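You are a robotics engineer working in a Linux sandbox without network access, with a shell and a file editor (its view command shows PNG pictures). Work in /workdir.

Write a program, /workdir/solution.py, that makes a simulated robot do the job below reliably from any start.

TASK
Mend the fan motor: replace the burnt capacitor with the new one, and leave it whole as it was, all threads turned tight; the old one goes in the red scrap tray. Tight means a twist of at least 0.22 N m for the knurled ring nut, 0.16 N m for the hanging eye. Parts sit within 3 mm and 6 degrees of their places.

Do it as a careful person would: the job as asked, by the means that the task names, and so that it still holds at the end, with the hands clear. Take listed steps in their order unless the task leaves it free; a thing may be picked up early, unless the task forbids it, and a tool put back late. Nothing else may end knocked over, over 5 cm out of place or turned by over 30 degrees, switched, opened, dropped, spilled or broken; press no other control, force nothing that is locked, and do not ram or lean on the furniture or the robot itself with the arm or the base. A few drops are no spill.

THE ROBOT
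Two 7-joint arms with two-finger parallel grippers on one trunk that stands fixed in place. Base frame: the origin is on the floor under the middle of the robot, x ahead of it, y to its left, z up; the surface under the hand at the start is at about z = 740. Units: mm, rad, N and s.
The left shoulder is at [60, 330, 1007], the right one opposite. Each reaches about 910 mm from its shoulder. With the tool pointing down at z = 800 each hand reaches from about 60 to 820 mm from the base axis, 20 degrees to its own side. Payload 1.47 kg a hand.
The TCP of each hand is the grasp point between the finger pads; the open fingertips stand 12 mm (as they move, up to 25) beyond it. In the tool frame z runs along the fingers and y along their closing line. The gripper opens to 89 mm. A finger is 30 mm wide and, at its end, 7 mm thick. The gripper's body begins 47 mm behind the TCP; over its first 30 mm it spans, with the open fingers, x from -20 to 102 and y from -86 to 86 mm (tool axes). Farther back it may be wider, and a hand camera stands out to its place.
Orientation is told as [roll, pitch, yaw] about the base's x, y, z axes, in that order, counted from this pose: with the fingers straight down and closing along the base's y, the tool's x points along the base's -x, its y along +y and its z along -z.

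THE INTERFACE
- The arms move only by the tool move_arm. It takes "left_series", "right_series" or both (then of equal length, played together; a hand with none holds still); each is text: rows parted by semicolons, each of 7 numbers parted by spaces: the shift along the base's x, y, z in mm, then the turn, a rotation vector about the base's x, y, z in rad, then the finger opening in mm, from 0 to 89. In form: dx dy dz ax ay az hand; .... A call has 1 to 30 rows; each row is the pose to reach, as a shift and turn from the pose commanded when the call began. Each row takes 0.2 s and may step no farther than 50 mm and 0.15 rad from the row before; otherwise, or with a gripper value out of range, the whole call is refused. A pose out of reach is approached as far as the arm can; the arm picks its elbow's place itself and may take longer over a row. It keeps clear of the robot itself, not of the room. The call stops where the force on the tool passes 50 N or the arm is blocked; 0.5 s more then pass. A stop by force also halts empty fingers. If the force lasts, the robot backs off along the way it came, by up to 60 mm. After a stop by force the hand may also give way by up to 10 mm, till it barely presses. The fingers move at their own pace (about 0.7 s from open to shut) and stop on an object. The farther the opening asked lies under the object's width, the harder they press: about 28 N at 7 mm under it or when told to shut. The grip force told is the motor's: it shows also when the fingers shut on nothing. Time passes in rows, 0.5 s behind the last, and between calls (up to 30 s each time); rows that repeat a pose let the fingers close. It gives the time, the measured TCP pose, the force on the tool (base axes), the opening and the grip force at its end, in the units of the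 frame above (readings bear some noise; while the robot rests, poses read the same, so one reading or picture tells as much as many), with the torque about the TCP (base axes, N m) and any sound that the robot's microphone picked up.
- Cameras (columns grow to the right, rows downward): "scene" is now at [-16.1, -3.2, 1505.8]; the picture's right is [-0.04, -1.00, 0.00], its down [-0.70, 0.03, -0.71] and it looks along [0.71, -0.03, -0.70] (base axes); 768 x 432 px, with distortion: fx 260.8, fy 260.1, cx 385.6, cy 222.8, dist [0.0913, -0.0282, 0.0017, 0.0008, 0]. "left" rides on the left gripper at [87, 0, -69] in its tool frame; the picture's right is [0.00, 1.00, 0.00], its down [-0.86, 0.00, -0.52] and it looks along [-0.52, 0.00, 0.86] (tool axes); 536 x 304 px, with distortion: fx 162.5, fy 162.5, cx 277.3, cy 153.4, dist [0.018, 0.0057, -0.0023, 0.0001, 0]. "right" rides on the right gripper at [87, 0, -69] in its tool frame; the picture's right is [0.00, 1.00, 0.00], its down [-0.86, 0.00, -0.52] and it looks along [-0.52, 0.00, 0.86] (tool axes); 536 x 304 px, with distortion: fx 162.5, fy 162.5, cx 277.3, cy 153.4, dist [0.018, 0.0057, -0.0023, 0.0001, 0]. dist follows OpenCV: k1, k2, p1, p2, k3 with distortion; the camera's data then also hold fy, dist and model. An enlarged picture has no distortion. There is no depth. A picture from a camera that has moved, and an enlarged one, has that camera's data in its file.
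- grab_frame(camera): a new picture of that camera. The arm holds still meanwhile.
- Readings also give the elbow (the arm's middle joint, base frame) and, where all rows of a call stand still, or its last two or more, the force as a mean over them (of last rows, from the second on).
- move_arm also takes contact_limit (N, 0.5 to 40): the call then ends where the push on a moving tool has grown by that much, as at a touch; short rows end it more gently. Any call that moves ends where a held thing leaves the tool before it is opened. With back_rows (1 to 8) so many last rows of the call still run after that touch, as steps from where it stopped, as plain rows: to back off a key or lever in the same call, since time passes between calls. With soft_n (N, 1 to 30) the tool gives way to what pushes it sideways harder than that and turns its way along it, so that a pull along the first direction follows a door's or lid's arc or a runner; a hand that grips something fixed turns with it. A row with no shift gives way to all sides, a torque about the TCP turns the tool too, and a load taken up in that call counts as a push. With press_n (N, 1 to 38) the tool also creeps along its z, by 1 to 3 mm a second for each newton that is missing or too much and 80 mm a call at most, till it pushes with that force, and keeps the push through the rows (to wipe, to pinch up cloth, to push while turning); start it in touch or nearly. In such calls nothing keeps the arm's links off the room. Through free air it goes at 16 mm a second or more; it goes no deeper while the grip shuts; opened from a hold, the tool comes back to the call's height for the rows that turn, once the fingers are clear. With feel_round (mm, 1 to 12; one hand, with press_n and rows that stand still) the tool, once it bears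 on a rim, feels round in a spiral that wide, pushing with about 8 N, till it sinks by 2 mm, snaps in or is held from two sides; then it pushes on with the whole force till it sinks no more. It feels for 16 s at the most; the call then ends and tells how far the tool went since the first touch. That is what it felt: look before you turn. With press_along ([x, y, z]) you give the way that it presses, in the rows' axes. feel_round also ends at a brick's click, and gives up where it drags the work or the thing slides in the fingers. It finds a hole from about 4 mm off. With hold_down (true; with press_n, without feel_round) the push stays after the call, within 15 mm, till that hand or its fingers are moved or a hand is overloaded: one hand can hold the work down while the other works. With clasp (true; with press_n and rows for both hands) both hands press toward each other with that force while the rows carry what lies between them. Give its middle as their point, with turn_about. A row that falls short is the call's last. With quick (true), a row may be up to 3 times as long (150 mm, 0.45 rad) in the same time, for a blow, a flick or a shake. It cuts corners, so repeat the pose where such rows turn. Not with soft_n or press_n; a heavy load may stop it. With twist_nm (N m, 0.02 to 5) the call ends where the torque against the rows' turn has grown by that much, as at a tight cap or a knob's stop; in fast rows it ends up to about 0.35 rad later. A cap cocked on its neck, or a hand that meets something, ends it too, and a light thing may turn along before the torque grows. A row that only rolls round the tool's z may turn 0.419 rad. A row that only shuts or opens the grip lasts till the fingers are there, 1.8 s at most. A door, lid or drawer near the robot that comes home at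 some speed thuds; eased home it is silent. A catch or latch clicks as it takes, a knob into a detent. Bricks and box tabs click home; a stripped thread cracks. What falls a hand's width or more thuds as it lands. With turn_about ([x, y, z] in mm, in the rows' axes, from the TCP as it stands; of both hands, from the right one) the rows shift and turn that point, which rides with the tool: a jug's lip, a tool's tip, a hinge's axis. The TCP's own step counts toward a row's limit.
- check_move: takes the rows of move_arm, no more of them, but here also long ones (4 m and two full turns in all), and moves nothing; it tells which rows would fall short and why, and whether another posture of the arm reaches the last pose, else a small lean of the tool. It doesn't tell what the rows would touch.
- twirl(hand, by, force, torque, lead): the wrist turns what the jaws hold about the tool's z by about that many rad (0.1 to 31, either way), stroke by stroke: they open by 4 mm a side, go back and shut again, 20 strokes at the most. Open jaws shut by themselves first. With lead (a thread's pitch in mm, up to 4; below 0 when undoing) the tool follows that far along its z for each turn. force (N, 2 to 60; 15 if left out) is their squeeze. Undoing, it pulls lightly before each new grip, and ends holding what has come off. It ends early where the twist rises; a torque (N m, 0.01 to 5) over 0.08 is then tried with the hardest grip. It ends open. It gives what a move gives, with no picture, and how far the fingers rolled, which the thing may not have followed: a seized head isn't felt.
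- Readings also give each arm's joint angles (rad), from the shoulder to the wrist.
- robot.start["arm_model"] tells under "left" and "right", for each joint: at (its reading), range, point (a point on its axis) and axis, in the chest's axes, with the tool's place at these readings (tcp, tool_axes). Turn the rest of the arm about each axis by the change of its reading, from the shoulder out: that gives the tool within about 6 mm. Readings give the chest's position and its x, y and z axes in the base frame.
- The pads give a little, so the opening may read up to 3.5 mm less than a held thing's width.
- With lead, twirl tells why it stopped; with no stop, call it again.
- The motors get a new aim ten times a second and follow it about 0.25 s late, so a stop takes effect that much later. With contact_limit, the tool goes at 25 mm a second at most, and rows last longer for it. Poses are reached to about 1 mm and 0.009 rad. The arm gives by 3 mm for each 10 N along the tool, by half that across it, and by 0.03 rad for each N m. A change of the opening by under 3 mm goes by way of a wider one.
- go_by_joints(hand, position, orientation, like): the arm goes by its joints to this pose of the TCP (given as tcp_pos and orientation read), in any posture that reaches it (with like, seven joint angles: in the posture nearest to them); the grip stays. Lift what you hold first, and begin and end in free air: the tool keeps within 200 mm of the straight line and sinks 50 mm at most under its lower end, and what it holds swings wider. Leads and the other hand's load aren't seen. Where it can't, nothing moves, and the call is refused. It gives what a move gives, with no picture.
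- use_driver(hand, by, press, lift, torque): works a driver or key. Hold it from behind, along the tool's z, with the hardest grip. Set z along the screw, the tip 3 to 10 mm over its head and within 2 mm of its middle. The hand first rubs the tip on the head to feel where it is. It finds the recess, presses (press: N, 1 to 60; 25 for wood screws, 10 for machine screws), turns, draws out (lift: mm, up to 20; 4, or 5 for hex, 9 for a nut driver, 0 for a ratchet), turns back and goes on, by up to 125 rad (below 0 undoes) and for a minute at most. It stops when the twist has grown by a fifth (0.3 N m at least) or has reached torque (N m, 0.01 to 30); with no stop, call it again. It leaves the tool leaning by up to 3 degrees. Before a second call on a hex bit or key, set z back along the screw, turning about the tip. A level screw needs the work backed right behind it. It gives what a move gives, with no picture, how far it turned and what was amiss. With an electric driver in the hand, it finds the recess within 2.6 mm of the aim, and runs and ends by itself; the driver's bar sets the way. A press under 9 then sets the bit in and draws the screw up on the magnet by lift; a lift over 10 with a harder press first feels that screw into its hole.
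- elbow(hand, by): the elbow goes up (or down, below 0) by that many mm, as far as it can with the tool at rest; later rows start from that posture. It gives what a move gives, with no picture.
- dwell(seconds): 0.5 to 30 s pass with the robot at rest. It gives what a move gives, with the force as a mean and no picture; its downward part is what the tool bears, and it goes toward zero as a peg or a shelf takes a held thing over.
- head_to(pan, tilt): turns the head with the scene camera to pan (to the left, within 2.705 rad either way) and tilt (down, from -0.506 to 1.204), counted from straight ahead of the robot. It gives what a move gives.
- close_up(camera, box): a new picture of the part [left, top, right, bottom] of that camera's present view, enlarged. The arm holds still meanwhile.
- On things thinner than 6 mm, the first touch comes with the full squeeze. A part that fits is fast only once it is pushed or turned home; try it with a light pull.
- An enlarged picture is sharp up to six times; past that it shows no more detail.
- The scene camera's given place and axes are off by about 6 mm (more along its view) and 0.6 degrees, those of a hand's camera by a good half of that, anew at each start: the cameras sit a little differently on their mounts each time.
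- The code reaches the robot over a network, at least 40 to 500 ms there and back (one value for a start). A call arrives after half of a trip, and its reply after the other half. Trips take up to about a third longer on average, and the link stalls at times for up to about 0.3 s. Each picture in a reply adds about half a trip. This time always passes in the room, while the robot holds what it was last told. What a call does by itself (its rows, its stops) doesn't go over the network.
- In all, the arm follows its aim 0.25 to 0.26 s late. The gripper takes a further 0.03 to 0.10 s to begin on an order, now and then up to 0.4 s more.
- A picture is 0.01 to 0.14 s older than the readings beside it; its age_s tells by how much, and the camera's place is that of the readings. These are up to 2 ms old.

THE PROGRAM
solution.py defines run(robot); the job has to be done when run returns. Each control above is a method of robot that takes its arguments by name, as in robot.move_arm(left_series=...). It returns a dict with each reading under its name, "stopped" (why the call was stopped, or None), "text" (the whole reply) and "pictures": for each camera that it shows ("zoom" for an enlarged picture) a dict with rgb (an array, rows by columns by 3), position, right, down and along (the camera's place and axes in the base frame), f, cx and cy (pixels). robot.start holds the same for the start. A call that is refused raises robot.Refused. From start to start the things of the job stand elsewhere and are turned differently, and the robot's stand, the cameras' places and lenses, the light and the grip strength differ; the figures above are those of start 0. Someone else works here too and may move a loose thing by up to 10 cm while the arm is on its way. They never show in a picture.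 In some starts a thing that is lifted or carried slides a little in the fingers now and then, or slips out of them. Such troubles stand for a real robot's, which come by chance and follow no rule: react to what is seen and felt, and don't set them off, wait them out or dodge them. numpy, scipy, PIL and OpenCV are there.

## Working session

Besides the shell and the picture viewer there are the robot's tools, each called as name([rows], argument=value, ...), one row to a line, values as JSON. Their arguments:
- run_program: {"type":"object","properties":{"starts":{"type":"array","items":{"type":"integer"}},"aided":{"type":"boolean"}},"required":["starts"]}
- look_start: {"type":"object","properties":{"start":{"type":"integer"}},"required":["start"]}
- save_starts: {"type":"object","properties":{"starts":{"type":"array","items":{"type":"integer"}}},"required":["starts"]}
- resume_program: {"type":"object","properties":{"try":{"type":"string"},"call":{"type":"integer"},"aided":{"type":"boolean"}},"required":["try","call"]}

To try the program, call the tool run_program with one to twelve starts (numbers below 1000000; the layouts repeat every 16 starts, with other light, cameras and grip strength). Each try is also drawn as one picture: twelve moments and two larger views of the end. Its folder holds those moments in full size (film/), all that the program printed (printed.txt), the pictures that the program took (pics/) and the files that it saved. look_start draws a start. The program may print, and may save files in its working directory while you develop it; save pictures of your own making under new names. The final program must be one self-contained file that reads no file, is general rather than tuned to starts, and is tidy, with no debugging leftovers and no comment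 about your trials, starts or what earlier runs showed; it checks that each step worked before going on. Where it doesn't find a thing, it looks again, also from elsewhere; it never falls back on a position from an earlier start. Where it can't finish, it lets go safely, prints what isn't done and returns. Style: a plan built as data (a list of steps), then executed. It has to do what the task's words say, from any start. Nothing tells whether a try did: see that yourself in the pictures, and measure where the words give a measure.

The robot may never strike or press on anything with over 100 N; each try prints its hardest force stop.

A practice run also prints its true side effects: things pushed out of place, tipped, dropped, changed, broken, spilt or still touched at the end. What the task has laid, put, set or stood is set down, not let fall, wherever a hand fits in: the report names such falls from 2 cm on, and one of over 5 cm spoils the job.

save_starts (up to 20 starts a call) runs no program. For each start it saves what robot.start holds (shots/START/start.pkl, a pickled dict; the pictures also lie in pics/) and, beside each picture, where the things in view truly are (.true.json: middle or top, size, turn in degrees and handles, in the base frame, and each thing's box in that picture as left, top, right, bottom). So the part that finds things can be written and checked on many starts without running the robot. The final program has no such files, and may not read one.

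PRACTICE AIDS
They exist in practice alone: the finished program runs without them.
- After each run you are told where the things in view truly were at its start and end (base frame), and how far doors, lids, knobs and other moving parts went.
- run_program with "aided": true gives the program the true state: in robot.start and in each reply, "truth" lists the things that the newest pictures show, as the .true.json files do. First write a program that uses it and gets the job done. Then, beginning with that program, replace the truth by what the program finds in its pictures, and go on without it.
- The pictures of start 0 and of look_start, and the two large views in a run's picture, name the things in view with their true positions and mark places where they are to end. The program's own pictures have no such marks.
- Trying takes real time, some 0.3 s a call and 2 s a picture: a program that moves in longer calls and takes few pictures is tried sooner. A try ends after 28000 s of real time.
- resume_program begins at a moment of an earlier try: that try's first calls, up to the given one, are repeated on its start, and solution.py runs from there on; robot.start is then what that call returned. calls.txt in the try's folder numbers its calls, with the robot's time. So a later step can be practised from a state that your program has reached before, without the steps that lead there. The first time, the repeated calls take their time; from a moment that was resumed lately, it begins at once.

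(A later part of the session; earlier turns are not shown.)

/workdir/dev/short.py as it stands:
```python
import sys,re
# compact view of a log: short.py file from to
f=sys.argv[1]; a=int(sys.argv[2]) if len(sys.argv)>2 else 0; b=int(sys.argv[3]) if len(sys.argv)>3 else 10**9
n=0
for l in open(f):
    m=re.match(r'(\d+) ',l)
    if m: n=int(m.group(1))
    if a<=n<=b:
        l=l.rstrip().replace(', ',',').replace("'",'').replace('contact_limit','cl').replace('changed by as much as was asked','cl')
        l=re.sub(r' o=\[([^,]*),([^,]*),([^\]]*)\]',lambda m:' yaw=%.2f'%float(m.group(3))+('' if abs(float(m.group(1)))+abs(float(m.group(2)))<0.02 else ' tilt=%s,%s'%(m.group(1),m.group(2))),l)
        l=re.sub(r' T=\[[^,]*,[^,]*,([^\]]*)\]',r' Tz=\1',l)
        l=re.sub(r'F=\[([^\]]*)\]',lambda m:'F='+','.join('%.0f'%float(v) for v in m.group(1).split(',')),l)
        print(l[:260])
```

run_program(starts=[0,1,2,3], aided=true)

```text
start 0: the program ran to its end; ended at 3129 s after 1257 calls; force stops 0; side effects: none; picture: runs/041_start0/film.png
truly, at the start (base frame, mm): canopy middle [700.0, 150.0, 840.0], turned -90.0 degrees; new capacitor middle [556.0, 76.0, 754.0], turned -96.0 degrees; knurled ring nut middle [700.0, 150.0, 884.0], turned -90.0 degrees; hanging eye middle [700.0, 150.0, 920.0], turned -90.0 degrees; fan scrap tray top [730.0, -210.0, 744.0], turned -90.0 degrees
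truly, at the end (base frame, mm): canopy middle [386.0, 240.0, 778.0], turned -130.0 degrees; new capacitor middle [556.0, 76.0, 754.0], turned -96.0 degrees; retaining clip middle [669.0, 150.0, 822.0], turned -90.0 degrees; knurled ring nut middle [646.0, 345.0, 746.0], turned 117.0 degrees; hanging eye middle [515.0, 182.0, 766.0], turned -71.0 degrees; burnt capacitor middle [669.0, 150.0, 820.0], turned -90.0 degrees; fan scrap tray top [730.0, -210.0, 744.0], turned -90.0 degrees
[332] Trouble: the fingers cannot get at the canopy.
[486] Trouble: the fingers cannot get at the canopy.
[638] Trouble: the fingers cannot get at the canopy.
[793] Trouble: the fingers cannot get at the canopy.
[948] Trouble: the fingers cannot get at the canopy.
[1104] Trouble: the fingers cannot get at the canopy.
[1257] Trouble: the fingers cannot get at the canopy.
[1257] FAILED

start 1: the program ran to its end; ended at 2981 s after 1227 calls; force stops 0; side effects: none; picture: runs/041_start1/film.png
truly, at the start (base frame, mm): canopy middle [600.0, 150.0, 840.0], turned -90.0 degrees; new capacitor middle [496.0, -126.0, 754.0], turned -133.0 degrees; knurled ring nut middle [600.0, 150.0, 884.0], turned -90.0 degrees; hanging eye middle [600.0, 150.0, 920.0], turned -90.0 degrees; fan scrap tray top [642.0, -92.0, 744.0], turned 92.0 degrees
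truly, at the end (base frame, mm): canopy middle [355.0, 516.0, 778.0], turned 55.0 degrees; new capacitor middle [496.0, -126.0, 754.0], turned -133.0 degrees; retaining clip middle [569.0, 150.0, 822.0], turned -90.0 degrees; knurled ring nut middle [419.0, 39.0, 746.0], turned 55.0 degrees; hanging eye middle [405.0, 152.0, 766.0], turned -104.0 degrees; burnt capacitor middle [569.0, 150.0, 820.0], turned -90.0 degrees; fan scrap tray top [642.0, -92.0, 744.0], turned 92.0 degrees
[330] Trouble: the fingers cannot get at the canopy.
[478] Trouble: the fingers cannot get at the canopy.
[625] Trouble: the fingers cannot get at the canopy.
[777] Trouble: the fingers cannot get at the canopy.
[923] Trouble: the fingers cannot get at the canopy.
[1073] Trouble: the fingers cannot get at the canopy.
[1227] Trouble: the fingers cannot get at the canopy.
[1227] FAILED

start 2: the program ran to its end; ended at 3224 s after 1240 calls; force stops 0; side effects: none; picture: runs/041_start2/film.png
truly, at the start (base frame, mm): canopy middle [600.0, 50.0, 840.0], turned -90.0 degrees; new capacitor middle [685.0, -113.0, 754.0], turned -58.0 degrees; knurled ring nut middle [600.0, 50.0, 884.0], turned -90.0 degrees; hanging eye middle [600.0, 50.0, 920.0], turned -90.0 degrees; fan scrap tray top [501.0, -200.0, 744.0], turned 177.0 degrees
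truly, at the end (base frame, mm): canopy middle [413.0, 264.0, 778.0], turned -125.0 degrees; new capacitor middle [685.0, -113.0, 754.0], turned -58.0 degrees; retaining clip middle [569.0, 50.0, 822.0], turned -90.0 degrees; knurled ring nut middle [643.0, 249.0, 746.0], turned 113.0 degrees; hanging eye middle [405.0, 58.0, 766.0], turned -114.0 degrees; burnt capacitor middle [569.0, 50.0, 820.0], turned -90.0 degrees; fan scrap tray top [501.0, -200.0, 744.0], turned 177.0 degrees
[332] Trouble: the fingers cannot get at the canopy.
[482] Trouble: the fingers cannot get at the canopy.
[631] Trouble: the fingers cannot get at the canopy.
[782] Trouble: the fingers cannot get at the canopy.
[935] Trouble: the fingers cannot get at the canopy.
[1087] Trouble: the fingers cannot get at the canopy.
[1240] Trouble: the fingers cannot get at the canopy.
[1240] FAILED

start 3: the program ran to its end; ended at 3002 s after 1227 calls; force stops 0; side effects: none; picture: runs/041_start3/film.png
truly, at the start (base frame, mm): canopy middle [700.0, 100.0, 840.0], turned -90.0 degrees; new capacitor middle [590.0, -130.0, 754.0], turned -142.0 degrees; knurled ring nut middle [700.0, 100.0, 884.0], turned -90.0 degrees; hanging eye middle [700.0, 100.0, 920.0], turned -90.0 degrees; fan scrap tray top [730.0, -260.0, 744.0], turned -90.0 degrees
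truly, at the end (base frame, mm): 
[322] Trouble: the fingers cannot get at the canopy.
[470] Trouble: the fingers cannot get at the canopy.
[622] Trouble: the fingers cannot get at the canopy.
[771] Trouble: the fingers cannot get at the canopy.
[924] Trouble: the fingers cannot get at the canopy.
[1075] Trouble: the fingers cannot get at the canopy.
[1227] Trouble: the fingers cannot get at the canopy.
[1227] FAILED
```

```bash
cd /workdir && python3 dev/short.py runs/041_start0/log.txt 160 205 | sed 's/ j=\[[^]]*\]//' | cut -c1-200
```

```text
160 t=286.0 l [3: -1.16 -0.671 26.5 0 0 0 0] p=[700.0,151.2,945.4] yaw=-0.84 F=-1,1,-0 Tz=0.05 op=34.6 j7=2.46
   # SET ring nut [644.0,344.0,740.2] yaw -2.67
161 t=286.9 l [1: 0 0 7.83 0 0 0 0] p=[699.4,150.1,953.7] yaw=-0.84 F=-0,1,-1 Tz=0.01 op=34.6 j7=2.46
162 t=288.0 l [2: -11.9 44.4 -0.486 -0.0005 0.0002 0 0] p=[686.2,194.5,954.5] yaw=-0.84 F=-0,-0,-1 Tz=0.02 op=34.6 j7=2.39
163 t=289.1 l [2: -12.6 48.1 -49.3 0.0013 0.0024 0.002 0] p=[672.6,240.7,904.3] yaw=-0.84 F=0,0,-1 Tz=0.02 op=34.6 j7=2.30
164 t=290.5 l [4: -28.2 103 -114 0.0006 -0.0022 -0 0] p=[646.9,345.1,790.9] yaw=-0.84 F=1,-0,-0 Tz=-0.02 op=34.6 j7=2.07
165 t=293.5 l [16: -0 -0 -37.7 0 0 0 0]{cl: 4.0} p=[646.0,344.8,765.1] yaw=-0.84 F=-1,1,0 Tz=-0.02 op=34.6 j7=2.06 STOP row 12 cl; the
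166 t=294.6 l [1: 0 0 0 0 0 0 48] p=[646.9,344.9,765.2] yaw=-0.84 F=-1,-0,0 Tz=0.0 op=47.9 j7=2.06
167 t=295.8 l [3: 0 0 45 0 0 0 48] p=[645.0,345.8,811.0] yaw=-0.84 F=-0,-0,0 Tz=0.04 op=47.9 j7=2.08
   # ===== overturn
168 t=299.5 l [15: 23.4 -83.2 90.7 -0.0082 0.0024 -1.98 58] p=[669.9,260.2,902.4] yaw=-2.82 F=0,1,-1 Tz=0.01 op=58.1 j7=0.42
169 t=304.1 l [20: 30.2 -110 48.9 -0.0014 0.0023 -2.68 58] p=[700.4,151.8,949.9] yaw=0.79 F=-0,0,0 Tz=0.0 op=58.1 j7=-1.96
170 t=306.1 l [7: -0.327 -1.78 -30.2 -0.0014 0.0014 -0.0036 58]{cl: 8} p=[700.0,150.0,920.2] yaw=0.78 F=1,0,-0 Tz=0.01 op=58.1 j7=-1.95
171 t=308.4 l [8: 0.073 0.0176 -35 -0.0028 0 0.0064 58]{cl: 8} p=[699.8,149.2,885.4] yaw=0.79 F=1,0,-0 Tz=0.0 op=58.1 j7=-1.93
172 t=309.2 l [1: 0.218 0.654 -0.168 -0.0028 -0.0006 -0.0037 58] p=[699.8,149.1,884.5] yaw=0.79 F=0,0,1 Tz=0.02 op=58.1 j7=-1.94
173 t=310.1 l [1: 0.218 0.734 0.552 0.004 -0.0017 -0.0037 58] p=[699.5,149.4,885.6] yaw=0.78 F=0,-0,0 Tz=-0.01 op=58.1 j7=-1.94
174 t=310.9 l [1: 0.458 0.494 -0.328 -0.0034 -0.0011 0.0035 58] p=[701.1,150.5,885.9] yaw=0.78 F=-1,-0,0 Tz=0.01 op=58.1 j7=-1.94
175 t=312.6 l [1: 0 0 0 0 0 0 0] p=[700.4,150.1,885.9] yaw=0.78 F=0,1,0 Tz=0.0 op=38.9 j7=-1.94
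176 t=314.6 l [6: 0 0 9 0 0 0 0] p=[701.5,151.3,894.0] yaw=0.78 F=0,-0,-1 Tz=0.02 op=38.9 j7=-1.94
177 t=316.3 l [5: -1.53 -1.01 41.9 0 0 0 0] p=[699.4,149.5,936.7] yaw=0.78 F=0,-0,-1 Tz=0.02 op=38.9 j7=-1.95
178 t=317.9 l [5: -28.3 8.91 37.2 0 0 0 0] p=[671.0,160.0,972.4] yaw=0.78 F=1,0,-0 Tz=-0.02 op=38.9 j7=-1.96
179 t=319.4 l [4: -1.83 -1.05 33.5 0 0 0 0] p=[668.8,158.4,1007.0] yaw=0.78 F=0,0,-1 Tz=0.02 op=38.9 j7=-1.96
180 t=321.3 l [6: -19.1 36 13.7 0.17 0.0186 0.535 0] p=[649.5,195.3,1021.5] yaw=1.31 tilt=0.1,-0.138 F=0,-1,-1 Tz=0.0 op=38.9 j7=-1.46
181 t=325.9 l [20: -74.3 139 -100 0.73 -0.802 1.85 0] p=[576.2,333.4,921.5] yaw=-2.85 tilt=-0.822,-0.075 F=-1,0,-1 Tz=-0.02 op=38.9 j7=0.65
182 t=329.8 l [16: -60.4 113 -80 0.897 -1.26 0.787 0] p=[514.4,446.3,841.5] yaw=-1.17 tilt=0.033,1.347 F=0,0,-1 Tz=0.0 op=38.9 j7=2.45
183 t=332.9 l [12: -0 -0 -30 0 0 0 0]{cl: 4.0} p=[515.9,447.8,815.2] yaw=-1.18 tilt=0.025,1.351 F=-1,0,1 Tz=-0.07 op=38.9 j7=2.47 STOP row 12 cl; the
184 t=334.2 l [1: 0 0 0 0 0 0 89] p=[515.4,447.3,814.8] yaw=-1.19 tilt=0.012,1.349 F=0,0,1 Tz=-0.02 op=88.8 j7=2.47
185 t=335.2 l [2: 24.2 -63.9 20 0 0 0 89] p=[537.8,383.5,837.9] yaw=-1.20 tilt=0.011,1.347 F=-0,1,-0 Tz=0.03 op=88.5 j7=2.41
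186 t=336.6 l [3: 0 0 120 0 0 0 89] p=[537.0,382.9,954.6] yaw=-1.19 tilt=0.012,1.347 F=-0,-1,0 Tz=0.02 op=88.5 j7=2.28
187 t=337.5 l [1: 0 0 17.7 0 0 0 89] p=[537.1,382.4,972.4] yaw=-1.20 tilt=0.011,1.347 F=-0,-0,0 Tz=-0.01 op=88.5 j7=2.25
188 t=342.1 l [20: 35.6 120 13 -1.29 0.61 -1.14 89] p=[574.6,502.9,986.0] yaw=-2.66 tilt=-0.12,0.017 F=-0,0,-0 Tz=0.02 op=88.5 j7=0.18
189 t=343.2 l [2: 1.63 11.7 0.652 -0.117 -0.0321 -0.146 89] p=[575.7,513.8,986.8] yaw=-2.81 F=-0,-0,-0 Tz=-0.05 op=88.5 j7=-0.07
190 close_up  {camera: left,box: [203,106,347,187]}
191 t=346.4 l [12: -105 49.6 -0.147 0.0017 -0.0069 1.6 89] p=[471.3,564.1,986.5] yaw=-1.20 F=-0,0,-1 Tz=-0.01 op=88.5 j7=1.42
192 close_up  {camera: left,box: [203,108,345,188]}
   # FIT canopy 2 views [532.1,422.1,808.1] tilt 135 levels [740.0] score 0.93 o 0.58 f 0.93 GOOD ERR [-15.4,-8.1,3.2] yaw 7 true tilt 180 at [523.0,419.0,778.0] cpu 2.4
193 t=352.2 l [12: 113 -126 3.16 -0.0002 0.005 -1.6 89] p=[584.1,436.7,990.1] yaw=-2.81 F=0,-0,-0 Tz=0.01 op=88.5 j7=0.09
194 close_up  {camera: left,box: [204,106,347,188]}
195 t=355.5 l [12: -105 49.6 -0.435 -0.0013 -0.008 1.61 89] p=[480.0,487.3,990.6] yaw=-1.19 F=-0,-0,0 Tz=0.0 op=88.5 j7=1.62
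196 close_up  {camera: left,box: [202,108,343,188]}
   # FIT canopy 2 views [523.3,419.4,816.2] tilt 180 levels [740.0] score 1.83 o 0.75 f 0.96 GOOD ERR [0.3,0.4,0.2] yaw -2 true tilt 180 at [523.0,419.0,778.0] cpu 2.8
   # ===== righted
197 t=361.7 l [12: 70.6 -58.1 -89.5 0.0021 0.0101 -1.6 89] p=[550.9,428.4,900.3] yaw=-2.80 F=0,-0,-0 Tz=0.01 op=88.5 j7=0.10
198 close_up  {camera: left,box: [155,81,389,213]}
199 t=365.0 l [12: -38.1 18 0.782 -0.0054 -0.0037 1.61 89] p=[511.1,448.1,901.1] yaw=-1.19 F=1,0,1 Tz=0.01 op=88.5 j7=1.66
200 close_up  {camera: left,box: [157,83,387,214]}
   # FIT canopy 2 views [523.0,419.6,816.2] tilt 180 levels [740.0] score 1.93 o 0.79 f 0.95 GOOD ERR [0.0,0.6,0.2] yaw -7 true tilt 180 at [523.0,419.0,778.0] cpu 3.1
   # ROLL [0.0,0.0,-1.0]
201 t=369.4 l [2: 0 0 65.5 0 0 0 50] p=[512.5,446.0,967.5] yaw=-1.19 F=-0,-0,-0 Tz=0.03 op=49.6 j7=1.70
202 t=372.7 l [13: 93.9 -9.63 -0.952 0.004 -0.0022 -1.75 50] p=[606.6,437.6,965.3] yaw=-2.95 F=0,0,0 Tz=0.0 op=49.6 j7=-0.07
203 t=379.3 l [30: -0.23 -1.23 -148 -0.0035 -0.0027 0.0074 50]{cl: 8} p=[604.6,436.3,817.7] yaw=-2.94 F=0,-0,0 Tz=-0.01 op=49.6 j7=-0.11
204 t=384.8 l [20: -118 -23.7 0 0 0 0 50]{cl: 8} p=[488.2,412.4,816.3] yaw=-2.94 F=1,0,0 Tz=-0.03 op=49.6 j7=-0.05
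205 t=386.6 l [6: 0 0 90 0 0 0 50] p=[487.7,411.9,908.7] yaw=-2.94 F=0,1,0 Tz=-0.01 op=49.6 j7=0.02
```

```bash
cd /workdir && for s in 0 1 2 3; do grep "FIT canopy\|ROLL\|DRAG\|=====\|PRINT" runs/041_start$s/log.txt | sed -n '9,32p' | sed 's/levels.*score/s/; s/ERR.*true//; s/cpu.*//; s/, /,/g' | cut -c1-140; echo; done | head -70
```

```text
   # FIT canopy 2 views [532.1,422.1,808.1] tilt 135 s 0.93 o 0.58 f 0.93 GOOD  tilt 180 at [523.0,419.0,778.0] 
   # FIT canopy 2 views [523.3,419.4,816.2] tilt 180 s 1.83 o 0.75 f 0.96 GOOD  tilt 180 at [523.0,419.0,778.0] 
   # ===== righted
   # FIT canopy 2 views [523.0,419.6,816.2] tilt 180 s 1.93 o 0.79 f 0.95 GOOD  tilt 180 at [523.0,419.0,778.0] 
   # ROLL [0.0,0.0,-1.0]
   # FIT canopy 2 views [433.2,398.6,808.1] tilt 135 s 1.07 o 0.48 f 0.93 GOOD  tilt 180 at [423.0,398.0,778.0] 
   # FIT canopy 2 views [422.6,398.6,816.2] tilt 180 s 1.81 o 0.77 f 0.94 GOOD  tilt 180 at [423.0,398.0,778.0] 
   # FIT canopy 2 views [422.7,398.6,816.2] tilt 180 s 1.85 o 0.75 f 0.95 GOOD  tilt 180 at [423.0,398.0,778.0] 
   # ROLL [0.0,-0.0,-1.0]
   # FIT canopy 2 views [524.0,395.5,816.2] tilt 180 s 1.83 o 0.74 f 0.95 GOOD  tilt 180 at [524.0,395.0,778.0] 
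   # FIT canopy 2 views [524.2,395.3,816.2] tilt 180 s 1.72 o 0.74 f 0.94 GOOD  tilt 180 at [524.0,395.0,778.0] 
   # FIT canopy 2 views [524.5,395.1,816.2] tilt 180 s 1.87 o 0.76 f 0.95 GOOD  tilt 180 at [524.0,395.0,778.0] 
   # ROLL [0.0,0.0,-1.0]
   # FIT canopy 2 views [443.8,352.2,808.1] tilt 135 s 1.05 o 0.48 f 0.93 GOOD  tilt 180 at [433.0,350.0,778.0] 
   # FIT canopy 2 views [434.4,349.8,816.2] tilt 180 s 1.65 o 0.66 f 0.95 GOOD  tilt 180 at [433.0,350.0,778.0] 
   # FIT canopy 2 views [433.4,350.2,816.2] tilt 180 s 1.95 o 0.81 f 0.95 GOOD  tilt 180 at [433.0,350.0,778.0] 
   # ROLL [0.0,-0.0,-1.0]
   # FIT canopy 2 views [536.1,340.8,816.2] tilt 180 s 1.83 o 0.73 f 0.95 GOOD  tilt 180 at [536.0,341.0,778.0] 
   # FIT canopy 2 views [536.4,340.7,816.2] tilt 180 s 1.70 o 0.72 f 0.95 GOOD  tilt 180 at [536.0,341.0,778.0] 
   # FIT canopy 2 views [536.2,340.6,816.2] tilt 180 s 1.90 o 0.79 f 0.94 GOOD  tilt 180 at [536.0,341.0,778.0] 
   # ROLL [0.0,0.0,-1.0]
   # FIT canopy 2 views [445.7,322.2,808.1] tilt 135 s 1.11 o 0.51 f 0.93 GOOD  
   # FIT canopy 2 views [435.1,322.6,816.2] tilt 180 s 1.79 o 0.76 f 0.94 GOOD  
   # FIT canopy 2 views [434.9,322.4,816.2] tilt 180 s 1.87 o 0.78 f 0.93 GOOD  

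   # FIT canopy 2 views [337.6,499.7,808.2] tilt 135 s 0.73 o 0.33 f 0.95 BAD  tilt 180 at [340.0,489.0,778.0] 
   # FIT canopy 2 views [339.6,488.7,816.3] tilt 180 s 1.54 o 0.62 f 0.95 GOOD  tilt 180 at [340.0,489.0,778.0] 
   # FIT canopy 2 views [339.5,488.7,816.3] tilt 180 s 1.50 o 0.61 f 0.96 GOOD  tilt 180 at [340.0,489.0,778.0] 
   # ===== righted
   # FIT canopy 2 views [339.7,489.0,816.3] tilt 180 s 1.89 o 0.78 f 0.95 GOOD  tilt 180 at [340.0,489.0,778.0] 
   # ROLL [0.0,0.0,-1.0]
   # FIT canopy 2 views [432.9,533.9,816.3] tilt 180 s 1.66 o 0.62 f 0.96 GOOD  tilt 180 at [433.0,534.0,778.0] 
   # FIT canopy 2 views [433.1,534.0,816.3] tilt 180 s 1.66 o 0.68 f 0.97 GOOD  tilt 180 at [433.0,534.0,778.0] 
   # FIT canopy 2 views [432.7,534.0,816.3] tilt 180 s 1.90 o 0.77 f 0.96 GOOD  tilt 180 at [433.0,534.0,778.0] 
   # ROLL [0.0,0.0,-1.0]
   # FIT canopy 2 views [356.7,474.8,808.2] tilt 135 s 1.05 o 0.47 f 0.95 GOOD  tilt 180 at [348.0,475.0,778.0] 
   # FIT canopy 2 views [348.0,474.5,816.3] tilt 180 s 1.81 o 0.75 f 0.95 GOOD  tilt 180 at [348.0,475.0,778.0] 
   # FIT canopy 2 views [347.7,474.6,816.3] tilt 180 s 1.96 o 0.80 f 0.96 GOOD  tilt 180 at [348.0,475.0,778.0] 
   # ROLL [0.0,0.0,-1.0]
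   # FIT canopy 2 views [451.1,475.7,816.3] tilt 180 s 1.83 o 0.72 f 0.96 GOOD  tilt 180 at [451.0,476.0,778.0] 
   # FIT canopy 2 views [451.1,475.9,816.3] tilt 180 s 1.66 o 0.70 f 0.94 GOOD  tilt 180 at [451.0,476.0,778.0] 
   # FIT canopy 2 views [450.6,475.5,816.3] tilt 180 s 1.89 o 0.78 f 0.95 GOOD  tilt 180 at [451.0,476.0,778.0] 
   # ROLL [0.0,0.0,-1.0]
   # FIT canopy 2 views [375.3,419.4,808.2] tilt 135 s 1.05 o 0.47 f 0.94 GOOD  tilt 180 at [365.0,417.0,778.0] 
   # FIT canopy 2 views [365.0,416.9,816.3] tilt 180 s 1.69 o 0.68 f 0.96 GOOD  tilt 180 at [365.0,417.0,778.0] 
   # FIT canopy 2 views [365.1,417.2,816.3] tilt 180 s 1.88 o 0.75 f 0.96 GOOD  tilt 180 at [365.0,417.0,778.0] 
   # ROLL [0.0,0.0,-1.0]
   # FIT canopy 2 views [463.0,450.4,816.3] tilt 180 s 1.27 o 0.54 f 0.96 GOOD  tilt 180 at [463.0,451.0,778.0] 
   # FIT canopy 2 views [462.9,450.3,816.3] tilt 180 s 1.65 o 0.68 f 0.96 GOOD  tilt 180 at [463.0,451.0,778.0] 

   # FIT canopy 2 views [502.7,468.7,808.0] tilt 135 s 1.17 o 0.72 f 0.97 GOOD  tilt 135 at [528.0,460.0,781.0] 
   # FIT canopy 2 views [502.4,468.0,808.0] tilt 135 s 1.48 o 0.69 f 0.96 GOOD  tilt 135 at [528.0,460.0,781.0] 
   # ===== righted
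   # FIT canopy 2 views [502.1,468.4,808.0] tilt 135 s 1.62 o 0.73 f 0.97 GOOD  tilt 135 at [528.0,460.0,781.0] 
   # ROLL [0.67,-0.21,-0.71]
   # FIT canopy 2 views [381.6,503.5,808.0] tilt 135 s 1.28 o 0.66 f 0.97 GOOD  tilt 135 at [407.0,494.0,781.0] 
   # FIT canopy 2 views [381.9,503.9,808.0] tilt 135 s 1.34 o 0.64 f 0.97 GOOD  tilt 135 at [407.0,494.0,781.0] 
   # ROLL [0.67,-0.22,-0.71]
   # FIT canopy 2 views [438.2,484.0,816.1] tilt 180 s 1.74 o 0.68 f 0.95 GOOD  tilt 180 at [437.0,484.0,778.0] 
   # FIT canopy 2 views [437.3,483.8,816.1] tilt 180 s 1.81 o 0.79 f 0.96 GOOD  tilt 180 at [437.0,484.0,778.0] 
   # FIT canopy 2 views [437.5,484.1,816.1] tilt 180 s 2.10 o 0.90 f 0.95 GOOD  tilt 180 at [437.0,484.0,778.0] 
   # ROLL [0.0,0.0,-1.0]
   # FIT canopy 2 views [345.7,488.7,808.0] tilt 135 s 1.19 o 0.56 f 0.93 GOOD  tilt 180 at [336.0,485.0,778.0] 
   # FIT canopy 2 views [335.6,484.8,816.1] tilt 180 s 1.92 o 0.85 f 0.94 GOOD  tilt 180 at [336.0,485.0,778.0] 
   # FIT canopy 2 views [335.8,484.8,816.1] tilt 180 s 2.06 o 0.89 f 0.94 GOOD  tilt 180 at [336.0,485.0,778.0] 
   # ROLL [0.0,0.0,-1.0]
   # FIT canopy 2 views [438.9,493.4,816.1] tilt 180 s 2.00 o 0.85 f 0.94 GOOD  
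   # FIT canopy 2 views [438.9,493.5,816.1] tilt 180 s 1.70 o 0.75 f 0.93 GOOD  
   # FIT canopy 2 views [438.9,493.3,816.1] tilt 180 s 1.99 o 0.87 f 0.92 GOOD  
   # ROLL [0.0,0.0,-1.0]
```

```bash
cd /workdir && grep -h "press_along.*soft_n" runs/03[5-9]*/log.txt | sed 's/ j=\[[^]]*\]//; s/, /,/g' | sed 's/{.*}//' | cut -c1-150 | head -12; python3 dev/short.py runs/041_start2/log.txt 195 204 | sed 's/ j=\[[^]]*\]//' | cut -c1-150; grep -h "F=" runs/041_start2/log.txt | sed -n '170,182p' | grep -o "F=\[[^]]*\]" | tr '\n' ' '
```

```text
19 t=1201.6 l [6: -29.4 2.89 -0 0 0 0 0] p=[419.6,264.1,779.2] o=[0.003,0.0,0.0] F=[0.2,-0.6,-0.3] T=[0.02,0.03,-0.01] op=0.0 j7=-2.92  
44 t=87.1 l [21: -58.9 -58.2 -0 0 0 0 0] p=[435.9,-185.8,792.3] o=[-0.002,0.005,0.691] F=[-1.5,0.7,5.4] T=[0.08,-0.03,0.04] op=0.0 j7=-1.23  
44 t=87.2 l [19: -75.9 -3.08 -0 0 0 0 0] p=[406.7,39.5,792.1] o=[-0.003,-0.009,0.164] F=[2.8,0.8,5.7] T=[-0.05,-0.01,-0.01] op=0.1 j7=-2.06  
115 t=212.6 l [3: 7.32 7.51 -0 0 0 0 0] p=[389.0,214.7,785.5] o=[0.003,0.001,-1.712] F=[-0.5,-2.4,5.6] T=[-0.02,0.03,0.01] op=0.0 j7=1.77  
126 t=234.0 l [3: 6.8 5.87 -0 0 0 0 0] p=[389.4,215.6,785.5] o=[0.004,-0.007,-1.71] F=[-0.5,-2.2,4.1] T=[0.02,0.01,0.0] op=0.0 j7=1.75  
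198 t=361.7 l [1: -0.492 -0.657 -0 0 0 0 0] p=[595.8,408.3,776.4] o=[-0.005,-0.004,-0.742] F=[-3.5,0.1,5.4] T=[0.02,0.09,0.02] op=0.1 j7=2.08  
225 t=412.8 l [1: -0.113 0.0457 -0 0 0 0 0] p=[389.1,376.3,840.4] o=[0.0,0.0,1.302] F=[-0.6,-0.9,6.2] T=[-0.09,0.04,0.03] op=0.1 j7=-2.00  
260 t=472.9 l [4: -15.1 0.796 -0 0 0 0 0] p=[325.6,135.7,767.4] o=[-0.007,-0.002,0.513] F=[2.3,1.3,8.3] T=[0.07,-0.05,0.01] op=0.1 j7=-2.02  
289 t=529.7 l [2: 5.45 -0.584 -0 0 0 0 0] p=[516.2,473.3,782.1] o=[0.001,0.0,-1.033] F=[-2.8,-0.1,5.6] T=[0.01,0.05,0.0] op=0.0 j7=1.69  
108 t=209.8 l [30: 37.7 144 -0 0 0 0 0] p=[549.0,248.0,764.3] o=[-0.004,-0.004,-1.131] F=[-0.9,-4.3,6.1] T=[0.05,0.03,0.04] op=0.2 j7=2.08  
129 t=256.2 l [22: -58.3 63.2 -0 0 0 0 0] p=[452.7,168.4,785.6] o=[0.004,0.001,-1.125] F=[0.7,0.2,7.0] T=[0.08,0.04,-0.02] op=0.1 j7=2.38  
140 t=278.1 l [7: 2.68 -26.2 -0 0 0 0 0] p=[451.4,136.0,773.2] o=[-0.002,-0.003,-1.121] F=[1.1,-0.3,0.3] T=[0.01,-0.01,-0.01] op=0.2 j7=2.47  
195 close_up  {camera: left,box: [204,108,346,188]}
   # FIT canopy 2 views [502.4,468.0,808.0] tilt 135 levels [740.0] score 1.48 o 0.69 f 0.96 GOOD ERR [0.0,-0.1,0.1] yaw -4 true tilt 135 at [528.0,46
   # ===== righted
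196 t=377.2 l [12: 58 -66.3 -85 0.0005 0.001 -1.6 89] p=[555.8,467.8,903.5] yaw=-2.80 F=-1,-1,1 Tz=0.0 op=88.6 j7=0.04
197 close_up  {camera: left,box: [154,79,389,212]}
198 t=380.7 l [12: -38 19.7 0.516 0.0011 -0.003 1.6 89] p=[517.3,488.7,902.7] yaw=-1.19 F=-0,0,-0 Tz=-0.01 op=88.6 j7=1.58
199 close_up  {camera: left,box: [155,83,387,215]}
   # FIT canopy 2 views [502.1,468.4,808.0] tilt 135 levels [740.0] score 1.62 o 0.73 f 0.97 GOOD ERR [-0.2,0.3,0.1] yaw -4 true tilt 135 at [528.0,46
   # ROLL [0.67,-0.21,-0.71]
200 t=384.1 l [2: 0 0 63.9 0 0 0 50] p=[516.3,488.9,963.3] yaw=-1.19 F=1,-0,-0 Tz=-0.02 op=49.6 j7=1.60
201 t=388.2 l [17: 92.5 -54.2 3.15 0.007 0.002 -2.26 50] p=[611.5,435.1,970.2] yaw=2.83 F=0,0,-0 Tz=-0.04 op=49.6 j7=-0.51
202 t=393.8 l [24: -2.69 -0.423 -119 -0.0036 0.0053 0.0017 50]{cl: 8} p=[608.2,432.7,849.7] yaw=2.84 F=-1,0,-1 Tz=0.0 op=49.6 j7=-0.52
203 t=401.3 l [29: -162 51.2 0 0 0 0 50]{cl: 8} p=[444.7,485.9,851.4] yaw=2.84 F=0,-0,0 Tz=-0.01 op=49.6 j7=-0.69
204 t=403.3 l [6: 0 0 90 0 0 0 50] p=[445.5,483.7,941.7] yaw=2.84 F=-0,0,1 Tz=0.03 op=49.6 j7=-0.67
F=[-0.3, 0.9, -0.1] F=[0.3, 0.2, -0.7] F=[0.1, -0.1, 0.7] F=[0.0, -0.6, 0.7] F=[-0.2, -0.2, 0.4] F=[0.3, 0.6, -0.1] F=[-0.3, -0.4, -0.3] F=[-0.7, -0.7, 0.9] F=[-0.1, 0.3, -0.1] F=[1.4, -0.4, -0.5] F=[0.1, 0.1, -0.2] F=[-0.9, 0.1, -0.7] F=[0.0, -0.3, 0.5] 
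```

```bash
cd /workdir && cat dev/fits.py | head -30; python3 dev/fits.py /tmp/a.png 3 "e['part']=='canopy' and r['n']<225" 041_start2
```

```text
# fits.py out cols filter runs...: overlays of the logged fits
exec(open('/workdir/dev/ds.py').read())
ims=[]
for run in sys.argv[4:]:
    R=load(run)
    for i,r in enumerate(R):
        e=r.get('extra') or {}
        if 'part' in e and eval(sys.argv[3]):
            part=PARTS[e['part']]
            for q in R[i-e['n']+1:i+1]:
                v=view_of(q); im=overlay(v,part,Pose(*e['pose']))
                t=true_pose(q,part)
                if t and not entry(q,part).get('tilt'): overlay(v,part,t,im,(255,0,255))
                cv2.putText(im,f"{run[4:]} {q['n']} {q['camera']}",(5,20),0,0.6,(255,255,0),2); ims.append(im)
sheet(ims,sys.argv[1],int(sys.argv[2]),480); print(len(ims))
12
```

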